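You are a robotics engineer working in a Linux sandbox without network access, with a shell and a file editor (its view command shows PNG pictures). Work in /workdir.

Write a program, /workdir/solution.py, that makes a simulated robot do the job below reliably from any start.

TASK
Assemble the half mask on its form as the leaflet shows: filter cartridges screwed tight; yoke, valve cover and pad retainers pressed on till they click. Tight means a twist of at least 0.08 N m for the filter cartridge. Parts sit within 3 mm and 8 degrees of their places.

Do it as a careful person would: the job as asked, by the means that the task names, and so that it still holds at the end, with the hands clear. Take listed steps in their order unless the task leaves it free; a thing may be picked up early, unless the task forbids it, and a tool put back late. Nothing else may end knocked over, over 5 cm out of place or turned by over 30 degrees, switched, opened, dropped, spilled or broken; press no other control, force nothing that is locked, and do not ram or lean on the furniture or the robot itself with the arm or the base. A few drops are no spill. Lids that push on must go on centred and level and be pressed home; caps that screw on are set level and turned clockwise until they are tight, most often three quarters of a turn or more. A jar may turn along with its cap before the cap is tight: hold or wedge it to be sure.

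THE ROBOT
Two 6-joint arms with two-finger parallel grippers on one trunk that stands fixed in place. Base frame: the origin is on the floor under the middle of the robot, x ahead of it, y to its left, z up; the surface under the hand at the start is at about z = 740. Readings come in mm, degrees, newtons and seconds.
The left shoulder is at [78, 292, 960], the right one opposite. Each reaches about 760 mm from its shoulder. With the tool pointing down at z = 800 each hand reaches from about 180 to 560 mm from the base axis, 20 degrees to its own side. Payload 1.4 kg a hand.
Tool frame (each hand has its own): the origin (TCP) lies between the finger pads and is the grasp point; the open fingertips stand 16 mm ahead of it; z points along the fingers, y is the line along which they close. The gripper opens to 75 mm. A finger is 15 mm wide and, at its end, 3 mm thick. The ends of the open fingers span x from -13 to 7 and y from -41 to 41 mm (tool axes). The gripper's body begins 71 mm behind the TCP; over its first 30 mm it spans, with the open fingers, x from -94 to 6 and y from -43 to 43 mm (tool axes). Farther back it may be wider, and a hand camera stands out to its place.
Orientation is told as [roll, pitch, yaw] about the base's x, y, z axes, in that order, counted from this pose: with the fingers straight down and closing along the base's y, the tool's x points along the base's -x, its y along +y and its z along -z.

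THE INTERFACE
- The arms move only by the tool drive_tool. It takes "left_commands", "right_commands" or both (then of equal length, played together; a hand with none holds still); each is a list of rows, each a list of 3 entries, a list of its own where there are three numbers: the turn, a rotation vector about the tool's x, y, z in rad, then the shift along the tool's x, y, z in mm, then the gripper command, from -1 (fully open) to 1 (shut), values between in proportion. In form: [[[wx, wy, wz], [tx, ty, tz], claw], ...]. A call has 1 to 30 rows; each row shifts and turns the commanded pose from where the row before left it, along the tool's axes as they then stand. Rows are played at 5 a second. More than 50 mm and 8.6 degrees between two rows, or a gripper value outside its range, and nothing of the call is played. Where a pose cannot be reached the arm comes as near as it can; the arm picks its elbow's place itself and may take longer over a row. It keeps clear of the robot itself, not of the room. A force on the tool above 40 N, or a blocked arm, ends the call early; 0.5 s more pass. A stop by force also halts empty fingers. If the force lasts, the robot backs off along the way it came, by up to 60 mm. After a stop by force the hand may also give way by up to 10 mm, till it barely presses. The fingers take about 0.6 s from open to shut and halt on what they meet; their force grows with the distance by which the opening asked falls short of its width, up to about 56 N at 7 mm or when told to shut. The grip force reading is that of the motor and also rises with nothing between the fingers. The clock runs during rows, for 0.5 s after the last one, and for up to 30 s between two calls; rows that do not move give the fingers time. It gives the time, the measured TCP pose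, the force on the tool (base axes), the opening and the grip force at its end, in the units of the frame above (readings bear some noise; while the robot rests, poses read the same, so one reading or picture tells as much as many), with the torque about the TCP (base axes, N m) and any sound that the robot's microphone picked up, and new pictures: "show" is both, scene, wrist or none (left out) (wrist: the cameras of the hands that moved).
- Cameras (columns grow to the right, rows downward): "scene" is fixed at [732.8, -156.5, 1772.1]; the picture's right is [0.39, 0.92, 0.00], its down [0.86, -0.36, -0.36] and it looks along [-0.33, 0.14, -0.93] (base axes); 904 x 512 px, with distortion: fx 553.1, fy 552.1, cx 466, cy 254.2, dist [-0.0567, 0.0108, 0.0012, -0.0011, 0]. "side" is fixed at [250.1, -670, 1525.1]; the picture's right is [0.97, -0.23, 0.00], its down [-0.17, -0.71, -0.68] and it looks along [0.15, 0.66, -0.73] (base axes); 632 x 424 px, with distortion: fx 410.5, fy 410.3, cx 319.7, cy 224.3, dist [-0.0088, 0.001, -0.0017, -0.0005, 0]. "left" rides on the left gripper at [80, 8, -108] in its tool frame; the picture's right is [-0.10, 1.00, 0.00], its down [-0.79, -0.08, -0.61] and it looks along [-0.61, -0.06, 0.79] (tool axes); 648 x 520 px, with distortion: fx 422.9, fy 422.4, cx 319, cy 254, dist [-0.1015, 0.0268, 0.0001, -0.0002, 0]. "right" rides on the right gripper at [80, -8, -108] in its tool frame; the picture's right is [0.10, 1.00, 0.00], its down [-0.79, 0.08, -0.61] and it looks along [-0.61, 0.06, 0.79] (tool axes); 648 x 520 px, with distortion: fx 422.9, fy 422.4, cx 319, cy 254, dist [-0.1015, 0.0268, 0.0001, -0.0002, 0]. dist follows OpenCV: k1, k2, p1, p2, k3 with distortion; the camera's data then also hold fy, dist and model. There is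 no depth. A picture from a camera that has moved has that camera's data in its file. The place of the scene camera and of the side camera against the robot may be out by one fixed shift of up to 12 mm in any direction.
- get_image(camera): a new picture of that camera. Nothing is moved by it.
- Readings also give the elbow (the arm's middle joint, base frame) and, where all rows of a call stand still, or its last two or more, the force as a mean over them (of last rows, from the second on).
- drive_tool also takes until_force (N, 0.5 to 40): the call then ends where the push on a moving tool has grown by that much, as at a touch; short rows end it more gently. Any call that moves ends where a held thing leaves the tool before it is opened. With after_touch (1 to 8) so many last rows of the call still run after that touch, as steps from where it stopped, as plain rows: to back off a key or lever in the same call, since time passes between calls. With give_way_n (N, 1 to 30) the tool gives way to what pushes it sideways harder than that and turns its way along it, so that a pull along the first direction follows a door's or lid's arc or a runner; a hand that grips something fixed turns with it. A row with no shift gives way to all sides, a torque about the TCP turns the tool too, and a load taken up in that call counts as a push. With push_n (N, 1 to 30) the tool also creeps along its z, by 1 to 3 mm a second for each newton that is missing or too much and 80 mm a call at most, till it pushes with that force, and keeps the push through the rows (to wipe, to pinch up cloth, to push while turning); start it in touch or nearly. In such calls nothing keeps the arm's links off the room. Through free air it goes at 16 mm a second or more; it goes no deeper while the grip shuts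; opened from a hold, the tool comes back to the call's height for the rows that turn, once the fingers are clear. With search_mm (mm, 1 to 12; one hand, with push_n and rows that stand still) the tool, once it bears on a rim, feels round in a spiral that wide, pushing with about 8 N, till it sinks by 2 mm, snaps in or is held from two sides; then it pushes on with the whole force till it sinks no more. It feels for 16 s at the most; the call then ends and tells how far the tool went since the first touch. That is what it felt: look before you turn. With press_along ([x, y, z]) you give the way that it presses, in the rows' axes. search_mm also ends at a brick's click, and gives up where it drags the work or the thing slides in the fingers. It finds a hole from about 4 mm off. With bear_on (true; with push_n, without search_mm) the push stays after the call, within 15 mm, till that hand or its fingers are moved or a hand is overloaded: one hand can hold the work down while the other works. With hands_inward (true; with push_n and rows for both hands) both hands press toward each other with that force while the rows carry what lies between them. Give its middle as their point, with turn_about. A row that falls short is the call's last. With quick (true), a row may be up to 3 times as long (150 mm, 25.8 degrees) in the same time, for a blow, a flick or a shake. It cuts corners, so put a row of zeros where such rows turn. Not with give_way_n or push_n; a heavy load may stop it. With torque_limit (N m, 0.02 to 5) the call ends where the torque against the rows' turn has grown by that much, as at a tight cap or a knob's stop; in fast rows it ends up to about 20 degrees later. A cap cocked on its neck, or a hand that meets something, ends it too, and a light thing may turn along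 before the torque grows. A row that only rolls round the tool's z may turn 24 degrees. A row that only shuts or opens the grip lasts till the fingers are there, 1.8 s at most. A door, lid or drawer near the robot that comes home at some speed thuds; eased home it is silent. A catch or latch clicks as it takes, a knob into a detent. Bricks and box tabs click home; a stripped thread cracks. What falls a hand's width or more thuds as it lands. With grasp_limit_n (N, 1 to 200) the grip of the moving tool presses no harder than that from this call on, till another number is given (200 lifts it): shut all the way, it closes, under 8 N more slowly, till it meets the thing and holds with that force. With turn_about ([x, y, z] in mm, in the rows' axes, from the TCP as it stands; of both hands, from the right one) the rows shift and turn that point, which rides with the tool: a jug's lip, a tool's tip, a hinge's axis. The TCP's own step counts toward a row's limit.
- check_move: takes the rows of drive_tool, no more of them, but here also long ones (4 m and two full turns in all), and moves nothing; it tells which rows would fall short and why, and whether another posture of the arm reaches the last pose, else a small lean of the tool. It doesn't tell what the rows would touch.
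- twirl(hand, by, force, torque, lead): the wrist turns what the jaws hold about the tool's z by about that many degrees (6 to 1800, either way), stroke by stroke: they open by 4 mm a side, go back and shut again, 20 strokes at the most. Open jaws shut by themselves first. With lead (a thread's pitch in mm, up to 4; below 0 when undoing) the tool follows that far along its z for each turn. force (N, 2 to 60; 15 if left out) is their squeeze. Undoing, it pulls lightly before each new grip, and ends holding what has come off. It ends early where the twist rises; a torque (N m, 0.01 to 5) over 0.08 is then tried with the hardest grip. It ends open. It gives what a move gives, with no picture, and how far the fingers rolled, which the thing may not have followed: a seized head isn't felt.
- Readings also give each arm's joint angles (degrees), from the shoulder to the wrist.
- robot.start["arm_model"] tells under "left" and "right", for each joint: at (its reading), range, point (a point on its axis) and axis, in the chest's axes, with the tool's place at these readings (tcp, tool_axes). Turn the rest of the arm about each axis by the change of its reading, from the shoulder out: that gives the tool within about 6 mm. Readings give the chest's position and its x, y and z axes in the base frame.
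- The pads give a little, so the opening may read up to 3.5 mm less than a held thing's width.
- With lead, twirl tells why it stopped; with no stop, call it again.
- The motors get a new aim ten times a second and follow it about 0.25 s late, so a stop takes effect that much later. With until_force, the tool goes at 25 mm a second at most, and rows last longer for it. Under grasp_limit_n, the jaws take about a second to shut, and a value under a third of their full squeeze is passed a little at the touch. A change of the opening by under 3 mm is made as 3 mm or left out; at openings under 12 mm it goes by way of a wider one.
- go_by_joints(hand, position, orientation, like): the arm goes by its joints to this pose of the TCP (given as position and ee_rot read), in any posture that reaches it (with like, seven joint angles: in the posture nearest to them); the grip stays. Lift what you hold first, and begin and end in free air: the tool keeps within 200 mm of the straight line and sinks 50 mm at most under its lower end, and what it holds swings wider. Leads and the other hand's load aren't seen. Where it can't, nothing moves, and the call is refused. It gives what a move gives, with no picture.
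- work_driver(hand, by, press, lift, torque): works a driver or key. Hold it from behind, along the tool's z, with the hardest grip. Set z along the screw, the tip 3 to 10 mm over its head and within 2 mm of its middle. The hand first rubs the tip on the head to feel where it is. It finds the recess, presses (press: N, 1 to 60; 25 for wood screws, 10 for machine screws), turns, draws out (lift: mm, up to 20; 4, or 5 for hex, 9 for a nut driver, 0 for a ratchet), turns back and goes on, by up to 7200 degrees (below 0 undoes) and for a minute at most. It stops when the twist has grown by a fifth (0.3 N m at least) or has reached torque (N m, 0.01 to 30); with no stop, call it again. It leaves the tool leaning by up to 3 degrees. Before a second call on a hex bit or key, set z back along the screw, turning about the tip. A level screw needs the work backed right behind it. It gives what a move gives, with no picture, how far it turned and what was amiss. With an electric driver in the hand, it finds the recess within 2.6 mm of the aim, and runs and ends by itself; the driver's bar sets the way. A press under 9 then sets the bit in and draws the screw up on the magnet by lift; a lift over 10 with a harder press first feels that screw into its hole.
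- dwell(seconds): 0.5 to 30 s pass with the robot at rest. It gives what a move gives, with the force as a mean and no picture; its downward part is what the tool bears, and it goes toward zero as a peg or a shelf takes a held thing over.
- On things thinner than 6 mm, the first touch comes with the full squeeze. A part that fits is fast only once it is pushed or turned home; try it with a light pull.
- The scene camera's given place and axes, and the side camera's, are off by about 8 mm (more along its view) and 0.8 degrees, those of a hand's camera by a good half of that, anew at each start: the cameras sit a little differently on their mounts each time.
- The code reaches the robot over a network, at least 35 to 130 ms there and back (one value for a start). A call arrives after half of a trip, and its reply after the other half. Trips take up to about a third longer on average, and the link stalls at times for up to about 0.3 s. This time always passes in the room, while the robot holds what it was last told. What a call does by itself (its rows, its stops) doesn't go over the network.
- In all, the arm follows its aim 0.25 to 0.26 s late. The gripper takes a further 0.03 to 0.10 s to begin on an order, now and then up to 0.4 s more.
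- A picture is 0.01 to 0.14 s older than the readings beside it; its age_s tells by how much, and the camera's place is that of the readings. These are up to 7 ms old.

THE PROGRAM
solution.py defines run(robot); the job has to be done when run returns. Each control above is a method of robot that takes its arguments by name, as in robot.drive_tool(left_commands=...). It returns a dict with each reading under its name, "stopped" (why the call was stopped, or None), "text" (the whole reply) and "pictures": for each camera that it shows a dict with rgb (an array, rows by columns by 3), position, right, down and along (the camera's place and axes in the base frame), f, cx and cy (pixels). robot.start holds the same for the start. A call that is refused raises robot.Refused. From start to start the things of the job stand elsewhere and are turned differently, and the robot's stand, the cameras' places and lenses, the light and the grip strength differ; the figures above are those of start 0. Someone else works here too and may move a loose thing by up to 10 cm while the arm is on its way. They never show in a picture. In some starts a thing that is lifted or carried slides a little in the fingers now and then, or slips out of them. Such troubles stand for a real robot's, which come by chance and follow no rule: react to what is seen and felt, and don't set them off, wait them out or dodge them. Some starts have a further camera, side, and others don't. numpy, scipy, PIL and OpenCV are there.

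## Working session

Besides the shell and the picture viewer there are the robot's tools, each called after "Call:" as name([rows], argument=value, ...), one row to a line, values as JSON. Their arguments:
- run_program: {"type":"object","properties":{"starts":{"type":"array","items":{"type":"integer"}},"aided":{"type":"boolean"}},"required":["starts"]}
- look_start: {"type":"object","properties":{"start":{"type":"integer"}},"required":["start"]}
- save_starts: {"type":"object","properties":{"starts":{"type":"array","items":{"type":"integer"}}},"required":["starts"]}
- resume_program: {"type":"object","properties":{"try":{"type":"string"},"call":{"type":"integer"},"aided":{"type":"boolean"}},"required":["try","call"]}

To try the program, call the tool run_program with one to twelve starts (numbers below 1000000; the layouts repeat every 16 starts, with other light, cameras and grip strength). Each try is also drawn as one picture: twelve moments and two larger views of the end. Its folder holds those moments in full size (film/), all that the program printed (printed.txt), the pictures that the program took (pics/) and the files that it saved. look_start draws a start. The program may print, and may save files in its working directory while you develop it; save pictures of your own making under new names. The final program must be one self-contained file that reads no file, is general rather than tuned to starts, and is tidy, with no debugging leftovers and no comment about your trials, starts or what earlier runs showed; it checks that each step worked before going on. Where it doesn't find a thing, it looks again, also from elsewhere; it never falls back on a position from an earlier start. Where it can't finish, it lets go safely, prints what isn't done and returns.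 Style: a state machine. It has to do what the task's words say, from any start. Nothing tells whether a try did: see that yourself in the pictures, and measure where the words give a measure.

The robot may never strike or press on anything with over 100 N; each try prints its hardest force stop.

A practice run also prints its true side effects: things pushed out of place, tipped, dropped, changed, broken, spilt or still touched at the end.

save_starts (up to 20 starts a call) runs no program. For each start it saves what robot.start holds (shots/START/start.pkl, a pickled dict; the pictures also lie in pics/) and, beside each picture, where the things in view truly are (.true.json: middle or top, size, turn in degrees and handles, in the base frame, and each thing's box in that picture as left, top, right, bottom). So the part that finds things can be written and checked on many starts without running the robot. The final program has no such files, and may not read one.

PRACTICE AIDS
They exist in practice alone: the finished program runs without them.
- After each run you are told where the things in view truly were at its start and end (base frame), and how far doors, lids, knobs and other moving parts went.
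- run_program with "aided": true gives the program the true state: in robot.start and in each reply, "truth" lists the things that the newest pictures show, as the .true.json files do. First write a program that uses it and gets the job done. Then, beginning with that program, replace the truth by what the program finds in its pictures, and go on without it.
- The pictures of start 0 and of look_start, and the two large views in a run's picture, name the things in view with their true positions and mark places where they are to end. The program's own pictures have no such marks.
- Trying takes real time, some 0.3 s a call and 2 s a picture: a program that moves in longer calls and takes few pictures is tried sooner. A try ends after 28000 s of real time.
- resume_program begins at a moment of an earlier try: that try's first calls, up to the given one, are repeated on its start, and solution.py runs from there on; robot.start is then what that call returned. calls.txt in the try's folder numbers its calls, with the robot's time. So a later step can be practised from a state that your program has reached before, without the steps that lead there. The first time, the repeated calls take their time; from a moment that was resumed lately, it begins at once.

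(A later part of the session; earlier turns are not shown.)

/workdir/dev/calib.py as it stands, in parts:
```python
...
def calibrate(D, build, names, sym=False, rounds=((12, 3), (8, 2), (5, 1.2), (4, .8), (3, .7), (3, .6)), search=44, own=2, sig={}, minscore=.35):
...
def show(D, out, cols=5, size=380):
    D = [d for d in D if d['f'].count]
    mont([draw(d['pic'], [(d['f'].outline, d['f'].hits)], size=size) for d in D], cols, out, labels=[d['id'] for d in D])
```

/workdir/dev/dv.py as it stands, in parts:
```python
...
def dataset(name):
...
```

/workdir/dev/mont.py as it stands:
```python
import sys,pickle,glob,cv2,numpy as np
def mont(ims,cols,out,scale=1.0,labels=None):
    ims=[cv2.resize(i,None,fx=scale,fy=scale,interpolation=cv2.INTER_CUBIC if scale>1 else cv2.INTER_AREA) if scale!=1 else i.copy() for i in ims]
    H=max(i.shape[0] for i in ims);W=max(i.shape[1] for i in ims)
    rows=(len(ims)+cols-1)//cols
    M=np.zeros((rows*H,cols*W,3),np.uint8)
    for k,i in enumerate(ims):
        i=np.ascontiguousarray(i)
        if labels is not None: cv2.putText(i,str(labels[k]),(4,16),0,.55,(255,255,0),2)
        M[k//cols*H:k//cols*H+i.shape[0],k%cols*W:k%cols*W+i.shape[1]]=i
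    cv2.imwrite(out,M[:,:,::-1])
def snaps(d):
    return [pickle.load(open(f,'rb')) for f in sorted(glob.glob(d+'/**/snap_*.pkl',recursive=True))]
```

```bash
cd /workdir/dev; cat shapes_dev.py dv.py calib.py t2.py; cat P.json
```

```text
P = dict(
 # facepiece
 px=0., py=39.5, ox=-42., lx=40., ro=15.4, ri=11.6, rb=19., zt=67., ztu=67., zs=62., zb=56., rd=10., lw=7.5, lt=3., lz=64., cw=1.1, rn=14.6, zg=62., ch=.8,
 a=66.5, b=57., k=.2, k2=0., ex=0., s1=.97, z1=30., s1b=.92, zd=54., n1=2.5, n2=2.5,
 # form
 fa=61., fb=51., fk=.2, fk2=0., fx=0., fh=36., fn1=2.5, fn2=2.5, hx=93., hy=82.5, th=8., sx=83., sy=72., sr=5.,
 # valve
 vr=10.5, vt=1.2, vs=4., vh=16., vch=.7,
 # cover
 cr=19., chh=25., cri=16.,
 # cartridge
 kr=26.5, kh=36., kri=23., kd=21.5, kdz=31.5, kb0=12., kb1=23., kz0=10., kg0=25., kg1=30., kgr=28.5, ks=19., kbr=26.7, kch=.8,
 # pad
 pr=22., ph=10., pch=.8,
 # retainer
 rr=29.5, rh=14., rri=27., rch=.4,
 # yoke
 yl=46., yw=10., yh=12., ye=9., ybw=5.2, yb0=2., yb1=10., yfl=11., yfw=6.7, ysl=8., ysw=3.5, yes=1.7, yew=7., yeh=12., ye0=0.,
)
def egg(a, b, k, k2, n=96):
    t = np.linspace(0, 2 * np.pi, n, endpoint=False)
    return np.c_[a * np.cos(t), b * np.sin(t) * (1 - k * np.cos(t) + k2 * np.cos(2 * t))]
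def loft(s, base, scales, heights, x0=0):
    ang = np.arctan2(base[:, 1], base[:, 0]); rad = np.hypot(*base.T)
    def inside(p):
        x = p[..., 0] - x0
        lim = np.interp(np.arctan2(p[..., 1], x), ang, rad, period=2 * np.pi) * np.interp(p[..., 2] + .5, heights, scales, left=0, right=0)
        return np.hypot(x, p[..., 1]) < lim - .6
    s.solids.append(inside)
    return np.array([np.c_[base * k + (x0, 0), np.full(len(base), z)] for k, z in zip(scales, heights)])
def loop(s, ring, hue, below, out, tag, weight=1.):
    t = unit(np.roll(ring, -1, 0) - np.roll(ring, 1, 0)); n = np.cross(t, Z)
    s.edge(ring, t, unit(n + .12 * Z), unit(n + .12 * Z) if below is None else below, hue, out, weight, tag)
def facepiece(p):
    g = type('g', (), p); s = Shape()
    base = egg(g.a, g.b, g.k, g.k2)
    u = np.linspace(0, 1, 14)
    G = loft(s, base, 1 + (g.s1b - 1) * u + (g.s1 - (1 + g.s1b) / 2) * 4 * u * (1 - u), u * g.z1, g.ex)
    s.surface(G, 'teal', tag='skirt')
    loop(s, G[-1], 'teal', None, Z, 'band'); loop(s, G[0], 'teal', None, -Z, 'foot', .5)
    t = np.linspace(0.02, 1.45, 14)
    G = loft(s, base, g.s1b * np.cos(t) ** (2 / g.n1), g.z1 + (g.zd - g.z1) * np.sin(t) ** (2 / g.n2), g.ex)
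    s.surface(G, 'any', weight=.4, tag='dome')
    for at, z, nm in (((g.px, g.py), g.zt, 'i'), ((g.px, -g.py), g.zt, 'i'), ((g.ox, 0), g.ztu, 'o')):
        d = z - g.zt
        s.tube(g.rb, 30, g.zb + d, at); s.tube(g.ro - .4, 40, z - .4, at, g.ri); s.tube(g.ro - .4, 40, g.zs + d, at)
        s.ring(g.rd, g.zs + d, (0, 1), (0, 1), 'dark', at, out=(1, 0), tag='disc' + nm)
        s.ring(g.ri, z, (0, 1), (-1, 0), 'dark', at, out=(1, 0), tag='inner' + nm)
        s.ring(g.ro - g.ch / 2, z - g.ch / 2, (0, 1), (1, 0), 'any', at, tag='outer' + nm)
        s.wall(g.ro, g.zg + d, z - g.ch, 'any', at, tag='neck' + nm)
        s.ring(g.rb, g.zb + d, (0, 1), (1, 0), 'any', at, tag='boss' + nm)
        s.wall(g.rb, 40, g.zb + d, 'any', at, tag='bossw' + nm)
        c = np.array([*at, g.zs + d + .2])
        for a, b in ((X, Y), (Y, X)):
            for i in (-1, 1):
                for j in (-1, 1):
                    s.line(c + a * i * 2.3 + b * j * g.cw, c + a * i * 9 + b * j * g.cw, Z, Z, 'dark', out=-b * j, tag='cross' + nm)
    s.box((g.lx - g.lt, -g.lw, 45), (g.lx + g.lt, g.lw, g.lz), 'any', tag='lug', weight=1.5)
    return s
def form(p):
    g = type('g', (), p); s = Shape()
    s.box((-g.hx, -g.hy, -g.th), (g.hx, g.hy, 0), 'dark', tag='plate', step=4)
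    t = np.linspace(0, 1.45, 18)
    G = loft(s, egg(g.fa, g.fb, g.fk, g.fk2), np.cos(t) ** (2 / g.fn1), g.fh * np.sin(t) ** (2 / g.fn2), g.fx)
    s.surface(G, 'wood', tag='form'); loop(s, G[0], 'wood', None, -Z, 'formfoot')
    for i in (-1, 1):
        for j in (-1, 1): s.ring(g.sr, .5, (0, 1), (0, 1), 'light', (i * g.sx, j * g.sy), out=(1, 0), tag='screw')
    return s
def valve(p, hue='yellow'):
    g = type('g', (), p); s = Shape()
    s.tube(g.vr, 0, g.vt); s.tube(g.vs, 0, g.vh - .3)
    s.ring(g.vr, 0, (1, 0), (0, -1), hue, tag='b'); s.ring(g.vr, g.vt, (1, 0), (0, 1), hue, tag='t')
    s.wall(g.vs, 3, g.vh - g.vch, hue, tag='w'); s.ring(g.vs - .3, g.vh - g.vch / 2, (1, 0), (0, 1), hue, tag='top')
    return s
def can(r, h, ch, hue, tag=''):
    s = Shape(); s.tube(r, 0, h - ch / 2); s.wall(r, 0, h - ch, hue, tag='w')
    s.ring(r, 0, (1, 0), (0, -1), hue, tag='b'); s.ring(r - ch / 2, h - ch / 2, (1, 0), (0, 1), hue, tag='t')
    return s
def cover(p): return can(p['cr'], p['chh'], .6, 'dark')
def pad(p): return can(p['pr'], p['ph'], p['pch'], 'light')
def retainer(p): return can(p['rr'], p['rh'], p['rch'], 'blue')
def cartridge(p):
    g = type('g', (), p); s = Shape()
    s.tube(g.ks, 0, g.kz0 + 1); s.tube(g.kr, g.kz0, g.kdz); s.tube(g.kr - .3, g.kz0, g.kh - .3, inner=g.kri); s.tube(g.kgr, g.kg0, g.kg1)
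    s.ring(g.kd, g.kdz, (0, 1), (0, 1), 'dark', out=(1, 0), tag='disc')
    s.ring(g.kri, g.kh, (0, 1), (-1, 0), 'dark', out=(1, 0), tag='inner')
    s.ring(g.kr - g.kch / 2, g.kh - g.kch / 2, (0, 1), (1, 0), 'light', tag='outer')
    s.ring(g.kbr, g.kb0, (1, 0), (1, 0), 'magenta', out=(0, -1), tag='band0')
    s.ring(g.kbr, g.kb1, (1, 0), (1, 0), 'magenta', out=(0, 1), tag='band1')
    s.wall(g.kbr, g.kb0, g.kb1, 'magenta', tag='bandw')
    s.ring(g.kr, g.kz0, (1, 0), (0, -1), 'any', tag='foot', weight=.5)
    s.ring(g.ks, 0, (1, 0), (0, -1), 'any', tag='socket', weight=.5); s.wall(g.ks, 0, g.kz0, 'any', tag='socketw', weight=.5)
    return s
def yoke(p):
    g = type('g', (), p); s = Shape()
    def frame(low, high, hl, hh, tag):
        s.box(low, high, 'dark', tag=tag, solid=False)
        low, high = np.add(low, .25), np.add(high, -.25); hl_, hh_ = np.add(hl, -.25), np.add(hh, .25)
        s.solids.append(lambda q: ((q > low) & (q < high)).all(-1) & ~((q[..., :2] > hl_) & (q[..., :2] < hh_)).all(-1))
        c = [(hl[0], hl[1]), (hh[0], hl[1]), (hh[0], hh[1]), (hl[0], hh[1])]
        for a, b in zip(c, c[1:] + c[:1]):
            n = np.cross(Z, unit(np.r_[np.subtract(b, a), 0]))
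            s.line((*a, high[2] + .25), (*b, high[2] + .25), Z, n, 'light', out=n, tag=tag + 'h%d' % abs(round(n[0])), weight=.7)
    frame((-g.yfl, -g.yfw, 0), (g.yfl, g.yfw, g.yh), (-g.ysl, -g.ysw), (g.ysl, g.ysw), 'f')
    for i in (-1, 1):
        m = i * (g.yl - g.ye / 2)
        frame((m - g.ye / 2, -g.yw, g.ye0), (m + g.ye / 2, g.yw, g.yeh), (m - g.yes, -g.yew), (m + g.yes, g.yew), 'e%d' % i)
        for j in (-1, 1):
            for z, f in ((g.yb0, -Z), (g.yb1, Z)):
                s.line((i * g.yfl, j * g.ybw, z), (i * (g.yl - g.ye), j * g.ybw, z), j * Y, f, 'dark', tag='bar%d%d' % (j, f[2]))
        a, b = sorted((i * (g.yfl - 1), i * (g.yl - g.ye + 1)))
        s.block((a, -g.ybw, g.yb0), (b, g.ybw, g.yb1))
    return s
import pickle, glob, json, os, sys, time
from mont import mont, snaps
for f in ('s10_math', 's20_shape', 's30_fit'): exec(compile(open('/workdir/dev/src/%s.py' % f).read(), f, 'exec'))
exec(open('/workdir/dev/shapes_dev.py').read())
np.set_printoptions(suppress=True, precision=2, linewidth=200)
if os.path.exists('P.json'): P.update(json.load(open('P.json')))
def draw(pic, fits, pad=25, size=None, gamma=.8):
    """fits: list of (outline, hits or None)"""
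    uv = np.vstack([o.pixels for o, _ in fits]); lo = np.maximum(uv.min(0) - pad, 0).astype(int); hi = np.minimum(uv.max(0) + pad, pic.size).astype(int)
    sc = (size or 460) / max(hi - lo)
    im = cv2.resize(pic.rgb[lo[1]:hi[1], lo[0]:hi[0]], None, fx=sc, fy=sc, interpolation=cv2.INTER_CUBIC).clip(0, 255)
    im = (255 * (im / max(im.max(), 1)) ** gamma).astype(np.uint8)
    for o, hits in fits:
        for k, q in enumerate((o.pixels - lo + .5) * sc - .5):
            col = (0, 160, 255) if hits is None else (0, 255, 0) if hits[k] > .5 else (255, 0, 0)
            cv2.circle(im, tuple(np.rint(q * 4).astype(int)), 4, col, -1, cv2.LINE_AA, 2)
    return im[::-1, ::-1]
def rough_block(pic):
    im = cv2.GaussianBlur(pic.rgb, (0, 0), 1)
    m = np.zeros(im.shape[:2], np.uint8)
    for poly in ([(225, 175), (235, 520), (0, 520), (0, 380), (195, 185)], [(420, 190), (405, 520), (648, 520), (648, 380), (455, 200)], [(0, 400), (648, 400), (648, 520), (0, 520)]):
        cv2.fillPoly(m, [np.array(poly, np.int32)], 1)
    pic.blocked = m
FORMS = {0:(566,-20),5:(534,152),7:(526,-191),14:(563,102),15:(547,-22)}
def dataset(name):
    out = []
    for d, st in (('005_start0', 0), ('008_start5', 5), ('008_start14', 14), ('008_start15', 15), ('008_start7', 7)):
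        T = {}
        for f in glob.glob('/workdir/shots/%d/pics/*.true.json' % st):
            for t in json.load(open(f))['things']: T[(t['name'], tuple(t['centre']))] = t
        for i, s in enumerate(snaps('/workdir/runs/' + d)):
            tag = {'face': 'mask facepiece', 'yoke': 'strap yoke', 'inlet': 'inlet valve', 'cover': 'valve cover', 'cart': 'filter cartridge', 'pad': 'dust pad', 'retainer': 'pad retainer'}.get(s['tag'], s['tag'])
            if tag != name: continue
            pic = Picture(s['pictures'][s['cam']]); rough_block(pic)
            if name == 'form': W = upright((*FORMS[st], 748))
            else:
                t = min((t for t in T.values() if t['name'] == name), key=lambda t: np.linalg.norm(apply(inv(pic.pose), t['centre'])[:2]))
                W = upright((*t['centre'][:2], 740), t['yaw'] + (90 if 'face' in name else 0))
            out.append(dict(pic=pic, W=W, id='%d_%d' % (st, i), st=st, hand=s['cam'], reading=s['reading']))
    return out
from dv import *
from scipy.spatial import cKDTree
def calibrate(D, build, names, sym=False, rounds=((12, 3), (8, 2), (5, 1.2), (4, .8), (3, .7), (3, .6)), search=44, own=2, sig={}, minscore=.35):
    P0 = dict(P)
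    sh = build(P)
    for d in D:
        G = inv(d['pic'].pose) @ d['W']; d.setdefault('G', G)
        d.setdefault('C', spread(G, own, (0, 0, 0 if sym else 2), 6, 2.5))
        d['f'] = Fit(d['pic'], sh, d['G'], d['C'], search=search, reaches=(10, 7, 4))
    for it, (reach, width) in enumerate(rounds):
        sh = build(P); eps = [.002 if n in ('k', 'k2', 'fk', 'fk2', 's1', 's1b') else .03 for n in names]
        pert = [build({**P, n: P[n] + e}) for n, e in zip(names, eps)]
        for s in pert: s.solids = []
        sg = np.array([sig.get(n, e * 130) for n, e in zip(names, eps)])
        items = []
        for d in D:
            pic = d['pic']
            f = d['f'] = Fit(pic, sh, d['G'], d['C'], start=d['f'].T, search=search if it in (2, 3) and d['f'].score < .6 else 0, reaches=(7, 4, 3))
            if f.score < minscore: continue
            o = Outline(pic, sh, f.T); off, st = edge_candidates(pic, o, reach)
            J = (pixel_jacobian(pic, f.T, o.points) * o.across[..., None]).sum(1)
            ids = {t: i for i, t in enumerate(set(o.tags))}
            key = lambda pts, tags: np.c_[pts, [100. * ids.get(t, -1) for t in tags]]
            K = []
            for s, e in zip(pert, eps):
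                pts, _, _, _, tags = s.seen_from(inv(f.T)[:3, 3])
                dist, j = cKDTree(key(pts, tags)).query(key(o.points, o.tags))
                K.append(((pic.project(apply(f.T, pts[j])) - o.pixels) * o.across).sum(1) / e * (dist < .9))
            items.append((d, o, off, st, J, np.array(K).T, np.zeros(6)))
        dp = np.zeros(len(names)); e0 = np.array([P[n] - P0[n] for n in names])
        for k in range(8):
            H = np.diag(1 / sg ** 2); g = -(e0 + dp) / sg ** 2; back = []
            for d, o, off, st, J, K, step in items:
                miss = off - (J @ step + K @ dp)[:, None]
                b = st ** 2 * np.exp(-.5 * (miss / width) ** 2); b /= b.sum(1, keepdims=True) + .06
                w = o.weights * b.sum(1) / (6 * width ** 2); pull = o.weights * (b * miss).sum(1) / (6 * width ** 2)
                pr = np.linalg.inv(d['C']); A = np.linalg.inv((J.T * w) @ J + pr); B = (J.T * w) @ K
                ga = J.T @ pull - pr @ (difference(d['f'].T, d['G']) + step)
                H += (K.T * w) @ K - B.T @ A @ B; g += K.T @ pull - B.T @ A @ ga; back.append((A, B, ga))
            dd = np.linalg.solve(H, g); dp += dd
            for it_, (A, B, ga) in zip(items, back): it_[6][:] += A @ (ga - B @ dd)
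        for n, v in zip(names, dp): P[n] = round(float(P[n] + v), 3)
        for it_ in items: it_[0]['f'].T = stepped(it_[0]['f'].T, it_[6])
    sd = np.sqrt(np.diag(np.linalg.inv(H)))
    print(' '.join('%s=%.2f(%.2f)' % (n, P[n], s) for n, s in zip(names, sd)))
    sh = build(P)
    for d in D: d['f'] = Fit(d['pic'], sh, d['G'], d['C'], start=d['f'].T, reaches=(4, 3))
    print('scores', np.array([d['f'].score for d in D]))
    ok = [d['f'] for d in D if d['f'].count]
    tags = np.concatenate([f.outline.tags for f in ok]); hits = np.concatenate([f.hits for f in ok])
    print({str(t): round(float(hits[tags == t].mean()), 2) for t in sorted(set(tags))})
    old = json.load(open('P.json')) if os.path.exists('P.json') else {}
    old.update({n: P[n] for n in names}); json.dump(old, open('P.json', 'w'))
def show(D, out, cols=5, size=380):
    D = [d for d in D if d['f'].count]
    mont([draw(d['pic'], [(d['f'].outline, d['f'].hits)], size=size) for d in D], cols, out, labels=[d['id'] for d in D])
from calib import *
P.update(z1=39., zb=58., lz=62., zd=55.5, ri=12.)
D = dataset('mask facepiece')
calibrate(D, facepiece, 'px py ox lx ro ri rb zs zb rd lw lt lz cw ztu b k k2 s1 z1 s1b zd n1 n2'.split())
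show(D[::3][:15], '../tmp/m0.png')
{"px": 1.97, "py": 39.645, "ox": -39.644, "lx": 40.634, "ro": 11.575, "ri": 11.13, "rb": 18.801, "zs": 62.765, "zb": 58.622, "rd": 9.389, "lw": 7.659, "lt": 3.232, "lz": 62.108, "cw": 1.234, "ztu": 67.008, "b": 56.566, "k": 0.257, "k2": 0.002, "s1": 0.975, "z1": 41.269, "s1b": 0.891, "zd": 55.629, "n1": 6.402, "n2": 1.774}
```

```bash
cd /workdir/dev; cat base.py kin.py aik.py mot1.py e5.py mont.py
```

```text
import numpy as np, cv2, pickle, time
from scipy.spatial.transform import Rotation as Rot

R0 = np.diag([-1.0, 1.0, -1.0])
def rpy2R(rpy): return Rot.from_euler('xyz', rpy, degrees=True).as_matrix() @ R0
def R2rpy(R): return Rot.from_matrix(R @ R0).as_euler('xyz', degrees=True)
def rv2R(v): return Rot.from_rotvec(v).as_matrix()
def R2rv(R): return Rot.from_matrix(R).as_rotvec()
def cam_R(c):
    M = np.array([c['right'], c['down'], c['along']], float).T
    u, _, vt = np.linalg.svd(M); return u @ vt
def cam_K(c): return np.array([[c['f'], 0, c['cx']], [0, c.get('fy', c['f']), c['cy']], [0, 0, 1.0]])
def rays(c, uv):
    uv = np.asarray(uv, float).reshape(-1, 1, 2)
    n = cv2.undistortPoints(uv, cam_K(c), np.array(c.get('dist', np.zeros(5)), float)).reshape(-1, 2)
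    return np.c_[n, np.ones(len(n))] @ cam_R(c).T
def on_plane(c, uv, z):
    d = rays(c, uv); p = np.array(c['position'], float)
    return p + d * ((z - p[2]) / d[:, 2:3])
def project(c, P):
    P = (np.asarray(P, float).reshape(-1, 3) - np.array(c['position'])) @ cam_R(c)
    uv, _ = cv2.projectPoints(P, np.zeros(3), np.zeros(3), cam_K(c), np.array(c.get('dist', np.zeros(5)), float))
    return uv.reshape(-1, 2)

class Kin:
    def __init__(s, m, chest):
        keep = [0, 1, 3, 4, 5, 6]
        s.at = np.array(m['at'], float)[keep]
        s.lim = np.array(m['range'], float)[keep]
        s.pt = np.array(m['point'], float)[keep] + chest
        s.ax = np.array(m['axis'], float)[keep]; s.ax /= np.linalg.norm(s.ax, axis=1)[:, None]
        s.p = np.array(m['tcp'], float) + chest
        u, _, vt = np.linalg.svd(np.array(m['tool_axes'], float).T); s.R = u @ vt
    def fk(s, q, jac=False):
        R = np.eye(3); t = np.zeros(3); A = []; P = []
        for a, p, d in zip(s.ax, s.pt, np.radians(q - s.at)):
            A.append(R @ a); P.append(R @ p + t)
            Rj = cv2.Rodrigues(a * d)[0]
            t = t + R @ (p - Rj @ p); R = R @ Rj
        p = R @ s.p + t
        if not jac: return p, R @ s.R
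        A = np.array(A); P = np.array(P)
        return p, R @ s.R, np.vstack([np.cross(A, p - P).T, A.T]), P
    def ik(s, p, R, q0=None):
        q = np.array([0, 30, 80, 60, 90, 0.]) if q0 is None else np.array(q0, float)
        for i in range(60):
            a, A, J, _ = s.fk(q, True)
            e = np.r_[p - a, 200 * cv2.Rodrigues(R @ A.T)[0].ravel()]
            if np.linalg.norm(e) < 0.05: return q
            J[3:] *= 200
            d = np.degrees(np.linalg.solve(J.T @ J + 25 * np.eye(6), J.T @ e))
            q = q + d * min(1, 20 / np.abs(d).max())
        return None
    def margin(s, q):
        return -99 if q is None else min((q - s.lim[:, 0]).min(), (s.lim[:, 1] - q).min())
from base import *
LIM=np.array([[-148,173],[-88,118],[2,175],[-88,88],[2,178],[-118,118.]])
def aik(h,p,R):
    """analytic IK, nominal"""
    s=1 if h=='left' else -1
    x,y,z=R.T
    W=p-44*x-166.4*z-np.array([60,300*s,960.])
    b=np.arctan2(W[1],W[0]); e=np.array([np.cos(b),np.sin(b),0]); n=np.array([-e[1],e[0],0])
    zr,zn,zz=z@e,z@n,z[2]
    ph=np.arctan2(zr,-zz)
    j6=np.arcsin(zn)
    r=W@e-73.9*np.sin(ph)-20; hh=W[2]+73.9*np.cos(ph)
    L1,L2=264,np.hypot(245,60); D=np.hypot(r,hh)
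    if D>=L1+L2: return None,L1+L2-D
    g=np.arccos((D*D-L1*L1-L2*L2)/(2*L1*L2))
    j2=np.arctan2(r,hh)-np.arctan2(L2*np.sin(g),L1+L2*np.cos(g))
    j4=g+np.arctan2(60,245)
    j5=np.pi-ph-j2-j4
    x0=-(e*np.cos(ph)+np.array([0,0,1])*np.sin(ph))
    j7=np.arctan2(np.cross(x0,x)@z,x0@x)
    return np.degrees([-s*b,j2,j4,j5,np.pi/2+s*j6,-s*j7]),L1+L2-D
def tool_R(yaw, tilt, spin=0):
    return Rot.from_euler('zyz', [spin, -tilt, yaw], degrees=True).as_matrix() @ R0

CAM_T = {'left': np.array([80, 8, -108.]), 'right': np.array([80, -8, -108.])}
SH = {'left': np.array([60, 300.]), 'right': np.array([60, -300.])}
def tool_R(yaw, tilt, spin=0):
    return Rot.from_euler('zyz', [spin, -tilt, yaw], degrees=True).as_matrix() @ R0
def bearing(h, p): return np.degrees(np.arctan2(p[1] - SH[h][1], p[0] - SH[h][0]))

class Bot:
    def __init__(s, robot):
        s.r = robot; s.last = robot.start; s.n = 0
        s.kin = {h: Kin(robot.start['arm_model'][h], np.array(robot.start['chest position'])) for h in ('left', 'right')}
        s.cmd = {h: s.pose(h) for h in ('left', 'right')}
        s.claw = {'left': -1.0, 'right': -1.0}
        s.verbose = True
    def pose(s, h):
        return np.array(s.last[h + '_position'], float), rpy2R(s.last[h + '_ee_rot'])
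    def q(s, h): return np.array(s.last[h + '_joint angles'], float)[[0, 1, 3, 4, 5, 6]]
    def ok(s, h, p, R, m=2):
        q = s.kin[h].ik(np.array(p, float), R)
        return s.kin[h].margin(q) > m and q[2] > 18
    def rows(s, h, path):
        out = []
        for p, R in path:
            p0, Ra = s.cmd[h]
            out.append([list(map(float, R2rv(Ra.T @ R))), list(map(float, Ra.T @ (p - p0))), float(s.claw[h])])
            s.cmd[h] = (p, R)
        return out
    def line(s, h, p, R, step=45, turn=8):
        p0, Ra = s.cmd[h]; p = np.array(p, float)
        w = R2rv(Ra.T @ R)
        n = int(max(1, np.ceil(np.linalg.norm(p - p0) / step), np.ceil(np.degrees(np.linalg.norm(w)) / turn)))
        return [(p0 + (p - p0) * i / n, Ra @ rv2R(w * i / n)) for i in range(1, n + 1)]
    def jline(s, h, p, R, step=45, turn=8):
        k = s.kin[h]; qa = k.ik(*s.cmd[h], s.q(h)); qb = k.ik(np.array(p, float), R)
        n = 1
        while True:
            P = [k.fk(qa + (qb - qa) * i / n) for i in range(n + 1)]
            if all(np.linalg.norm(a[0] - b[0]) < step and np.degrees(np.linalg.norm(R2rv(a[1].T @ b[1]))) < turn for a, b in zip(P, P[1:])): break
            n += 1
        return P[1:-1] + [(np.array(p, float), R)]
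    def drive(s, h, rows, **kw):
        for i in range(0, len(rows), 30):
            s.last = s.r.drive_tool(**{h + '_commands': rows[i:i + 30]}, **kw)
            if s.last['stopped']: print('STOPPED', s.last['stopped'])
        return s.last
    def move(s, h, p, R, step=45, turn=8, claw=None, joint=False, **kw):
        if claw is not None: s.claw[h] = claw
        r = s.drive(h, s.rows(h, (s.jline if joint else s.line)(h, p, R, step, turn)), **kw)
        q, Q = s.pose(h)
        if s.verbose: print('%.1f' % r['t'], h, 'cmd', np.round(p, 1), 'err', np.round(q - p, 1), 'rot', np.degrees(R2rv(Q @ R.T)).round(1), 'F', r[h + '_force'], 'w', r[h+'_grip_width'], 'j', s.q(h))
        return r
    def snap(s, cam, tag=''):
        r = s.r.get_image(camera=cam)
        d = {k: v for k, v in r.items()}; d['tag'] = tag; d['cam'] = cam; d['cmd'] = dict(s.cmd)
        d['reading'] = {k: v for k, v in s.last.items() if k not in ('pictures', 'text')}
        pickle.dump(d, open('snap_%03d.pkl' % s.n, 'wb')); s.n += 1
        return r['pictures'][cam]
    def view(s, h, tgt, dist, tilt, dyaw=0, spin=0, ang=27, tag='', zmin=0):
        R = tool_R(bearing(h, tgt) + dyaw, tilt, spin)
        d = R @ np.array([-np.sin(np.radians(ang)), 0, np.cos(np.radians(ang))])
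        p = np.array(tgt, float) - d * dist - R @ CAM_T[h]
        if not s.ok(h, p, R) or p[2] < zmin:
            print('skip', tag, p.round(), tilt, dyaw); return False
        s.move(h, p, R, joint=True)
        s.snap(h, tag); return True
def things(robot, name):
    out = {}
    for t in robot.start['truth']:
        if t['name'] == name: out[tuple(t['centre'])] = t
    return list(out.values())

FORMS = {0:(566,-20),1:(532,-112),2:(546,-124),3:(550,-127),4:(535,-17),5:(534,152),6:(554,-118),7:(526,-191),8:(539,1),9:(533,-123),10:(562,-86),11:(579,-159),12:(529,-10),13:(559,-76),14:(563,102),15:(547,-22)}
FACES = [(0, 589, 153), (1, 506, 289), (2, 633, 300), (3, 572, 56), (4, 514, 200), (5, 326, 177), (6, 584, 98), (7, 614, 17), (8, 717, 336), (9, 576, 127), (10, 548, 155), (11, 697, 179), (12, 552, 253), (13, 603, 138), (14, 381, 169), (15, 318, -46)]
def run(robot):
    np.set_printoptions(suppress=True, linewidth=200)
    b = Bot(robot); b.verbose = False
    rng = np.random.default_rng(int(robot.start['left_position'][0] * 10))
    f = things(robot, 'mask facepiece')[0]['centre']
    s = min(FACES, key=lambda a: np.hypot(a[1] - f[0], a[2] - f[1]))[0]
    def park(h): b.move(h, [300, 380 if h == 'left' else -420, 960], tool_R(0, 15), joint=True)
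    park('left'); park('right')
    todo = [('form', np.r_[FORMS[s], 760.], 7, (210, 300), 855)]
    for name, n, dist, zmin in (('mask facepiece', 12, (170, 260), 835), ('strap yoke', 5, (155, 190), 775), ('valve cover', 3, (155, 190), 790), ('inlet valve', 3, (150, 180), 778), ('outlet valve', 2, (150, 180), 778), ('filter cartridge', 4, (160, 200), 800), ('dust pad', 2, (160, 190), 775), ('pad retainer', 3, (160, 190), 778)):
        t = min(things(robot, name), key=lambda t: min(np.linalg.norm(np.array(t['centre'][:2]) - v) for v in SH.values()))
        todo.append((name, np.array(t['centre']), n, dist, zmin))
    allt = [t for t in robot.start['truth']]
    for h in ('left', 'right'):
        for name, c, n, dist, zmin in todo:
            if min(SH, key=lambda k: np.linalg.norm(c[:2] - SH[k])) != h: continue
            got = 0
            for i in range(400):
                R = tool_R(bearing(h, c) + rng.uniform(-100, 100), rng.uniform(-20, 48))
                ang = np.radians(rng.uniform(14, 26))
                d = R @ np.array([-np.sin(ang), 0, np.cos(ang)])
                cam = c - d * rng.uniform(*dist); p = cam - R @ CAM_T[h]
                if p[2] < zmin or cam[2] < 830 or not b.ok(h, p, R, 5) or cam[0] < 170: continue
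                if np.hypot(*(p[:2] - f[:2])) < 130 and p[2] < 835: continue
                if np.hypot(*(p[:2] - FORMS[s])) < 130 and p[2] < 810: continue
                q, Q = b.cmd[h]
                up = [q[0], q[1], max(q[2], 870)]
                if b.ok(h, up, Q): b.move(h, up, Q)
                up = [p[0], p[1], max(p[2], 870)]
                if b.ok(h, up, R): b.move(h, up, R, joint=True)
                b.move(h, p, R, joint=True); b.snap(h, name); got += 1
                if got == n: break
        q, Q = b.cmd[h]; b.move(h, q + [0, 0, 40], Q)
        park(h)
import sys,pickle,glob,cv2,numpy as np
def mont(ims,cols,out,scale=1.0,labels=None):
    ims=[cv2.resize(i,None,fx=scale,fy=scale,interpolation=cv2.INTER_CUBIC if scale>1 else cv2.INTER_AREA) if scale!=1 else i.copy() for i in ims]
    H=max(i.shape[0] for i in ims);W=max(i.shape[1] for i in ims)
    rows=(len(ims)+cols-1)//cols
    M=np.zeros((rows*H,cols*W,3),np.uint8)
    for k,i in enumerate(ims):
        i=np.ascontiguousarray(i)
        if labels is not None: cv2.putText(i,str(labels[k]),(4,16),0,.55,(255,255,0),2)
        M[k//cols*H:k//cols*H+i.shape[0],k%cols*W:k%cols*W+i.shape[1]]=i
    cv2.imwrite(out,M[:,:,::-1])
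def snaps(d):
    return [pickle.load(open(f,'rb')) for f in sorted(glob.glob(d+'/**/snap_*.pkl',recursive=True))]
```

View /workdir/start0/pics/000_scene.png

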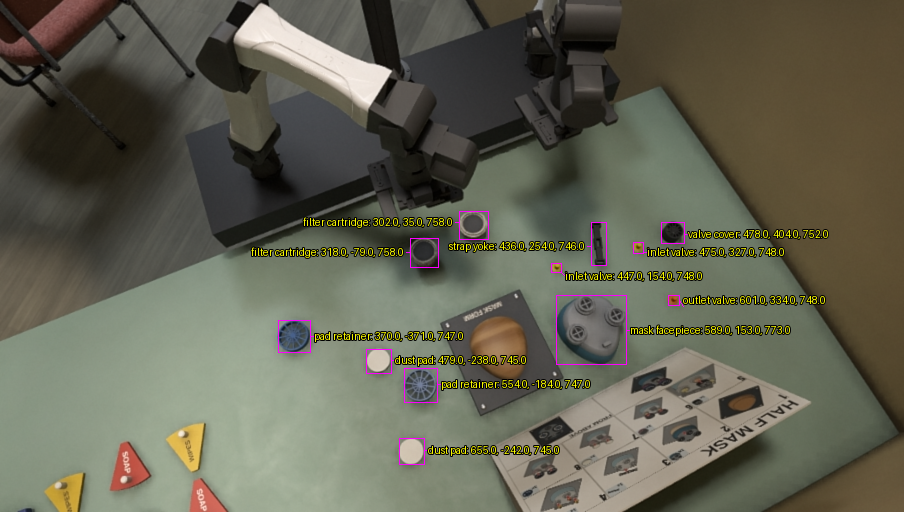

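View /workdir/tmp/m0.png

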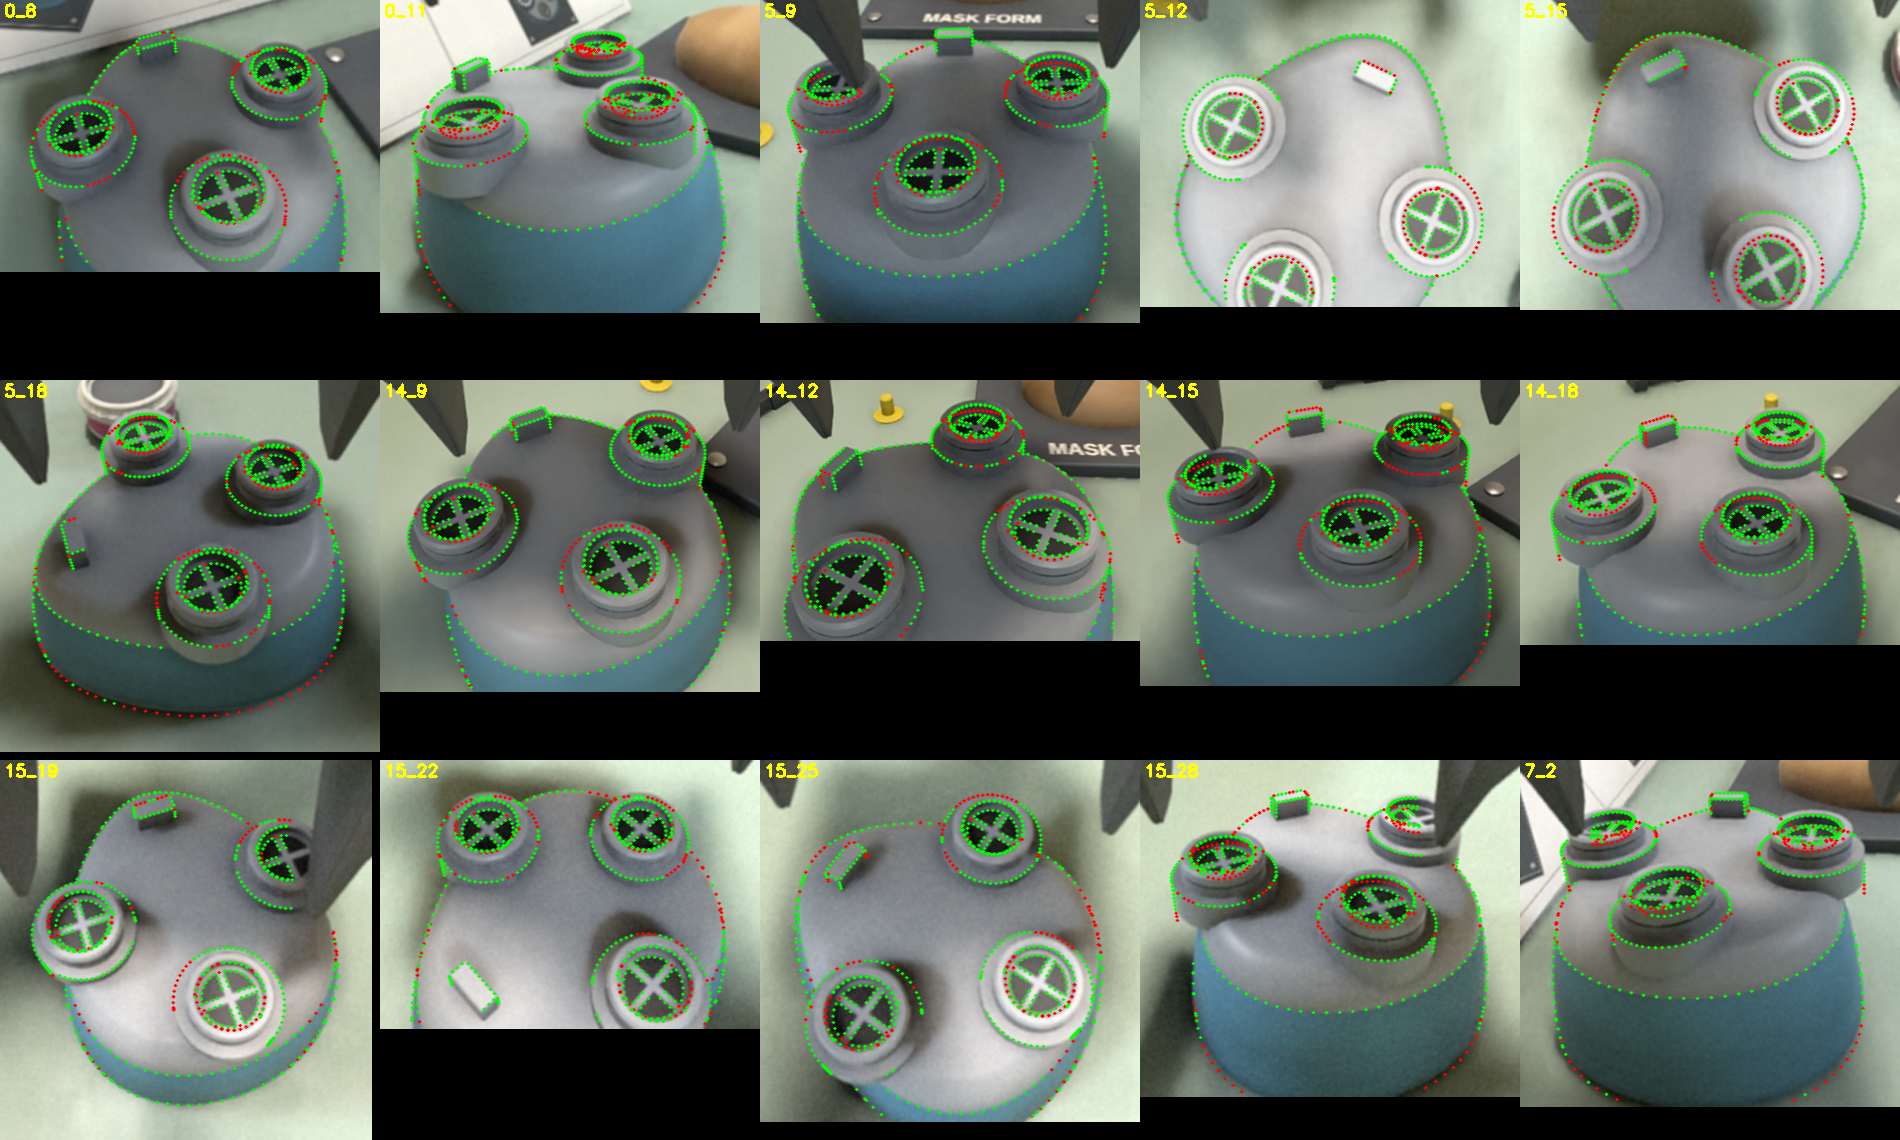

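```bash
cd /workdir/dev; cat > t2.py <<'EOF'
from calib import *
P.update(ro=15.2, ri=11.3, n1=3.5, n2=2.2, ch=1.0)
D = dataset('mask facepiece')
calibrate(D, facepiece, 'px py ox lx ro ri rb zs zb rd lw lt lz cw ztu b k s1 z1 s1b zd n1 n2'.split(), rounds=((4,.8),(4,.8),(3,.7),(3,.6)), sig={'ro':.3,'ri':.3})
show(D[1::4][:8], '../tmp/m0.png', cols=4, size=480)
EOF
cat > t3.py <<'EOF'
from calib import *
D = dataset('form')
calibrate(D, form, 'fa fb fk fx fh fn1 fn2 hx hy th sr sy'.split(), own=6)
show(D[::3][:12], '../tmp/m1.png', cols=4, size=420)
EOF
(time python t2.py) > ../tmp/o2.txt 2>&1 &
sleep 3; (time python t3.py) > ../tmp/o3.txt 2>&1; wait; cat ../tmp/o2.txt ../tmp/o3.txt
```

```text
px=1.97(0.04) py=39.60(0.03) ox=-39.59(0.05) lx=40.61(0.06) ro=15.30(0.02) ri=11.12(0.02) rb=18.79(0.02) zs=62.78(0.02) zb=58.68(0.03) rd=9.38(0.02) lw=7.65(0.04) lt=3.23(0.03) lz=62.09(0.05) cw=1.23(0.01) ztu=67.02(0.03) b=56.58(0.05) k=0.26(0.00) s1=0.97(0.00) z1=41.34(0.06) s1b=0.89(0.00) zd=56.17(0.59) n1=5.43(0.65) n2=1.86(0.08)
scores [0.81 0.75 0.79 0.74 0.72 0.72 0.8  0.75 0.78 0.77 0.78 0.74 0.69 0.74 0.79 0.81 0.81 0.79 0.83 0.78 0.82 0.8  0.84 0.83 0.81 0.83 0.8  0.83 0.77 0.76 0.74 0.8  0.83 0.78 0.79 0.75 0.75 0.68 0.8
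 0.77 0.78 0.73 0.78 0.8  0.77 0.78 0.78 0.8  0.82 0.77 0.82 0.74]
{'band': 0.87, 'bossi': 0.82, 'bosso': 0.81, 'bosswi': 0.76, 'bosswo': 0.76, 'crossi': 0.89, 'crosso': 0.91, 'disci': 0.82, 'disco': 0.83, 'dome': 0.79, 'foot': 0.23, 'inneri': 0.78, 'innero': 0.76, 'lug001': 0.74, 'lug011': 0.77, 'lug110': 0.85, 'lug111': 0.72, 'lug200': 0.79, 'lug201': 0.81, 'lug210': 0.79, 'lug211': 0.78, 'necki': 0.53, 'necko': 0.54, 'outeri': 0.77, 'outero': 0.74, 'skirt': 0.73}

real	1m5.792s
user	1m4.857s
sys	0m0.998s
fa=61.76(0.07) fb=51.40(0.07) fk=0.26(0.00) fx=0.62(0.07) fh=35.53(0.25) fn1=5.08(0.22) fn2=2.75(0.06) hx=94.76(0.08) hy=84.98(0.08) th=9.31(0.10) sr=1.97(0.04) sy=72.93(0.09)
scores [0.85 0.82 0.85 0.8  0.81 0.55 0.86 0.89 0.81 0.78 0.85 0.4  0.82 0.81 0.87 0.89 0.78 0.84 0.85 0.82 0.84 0.79 0.86 0.86 0.75 0.77 0.85 0.87 0.86 0.83 0.83 0.8  0.86 0.87 0.83 0.85]
{'form': 0.73, 'formfoot': 0.78, 'plate000': 0.86, 'plate001': 0.91, 'plate010': 0.78, 'plate011': 0.92, 'plate100': 0.94, 'plate110': 0.86, 'plate111': 0.94, 'plate200': 0.75, 'plate201': 0.85, 'plate210': 0.92, 'plate211': 0.79, 'screw': 0.62}

real	0m24.304s
user	0m23.619s
sys	0m0.550s
```

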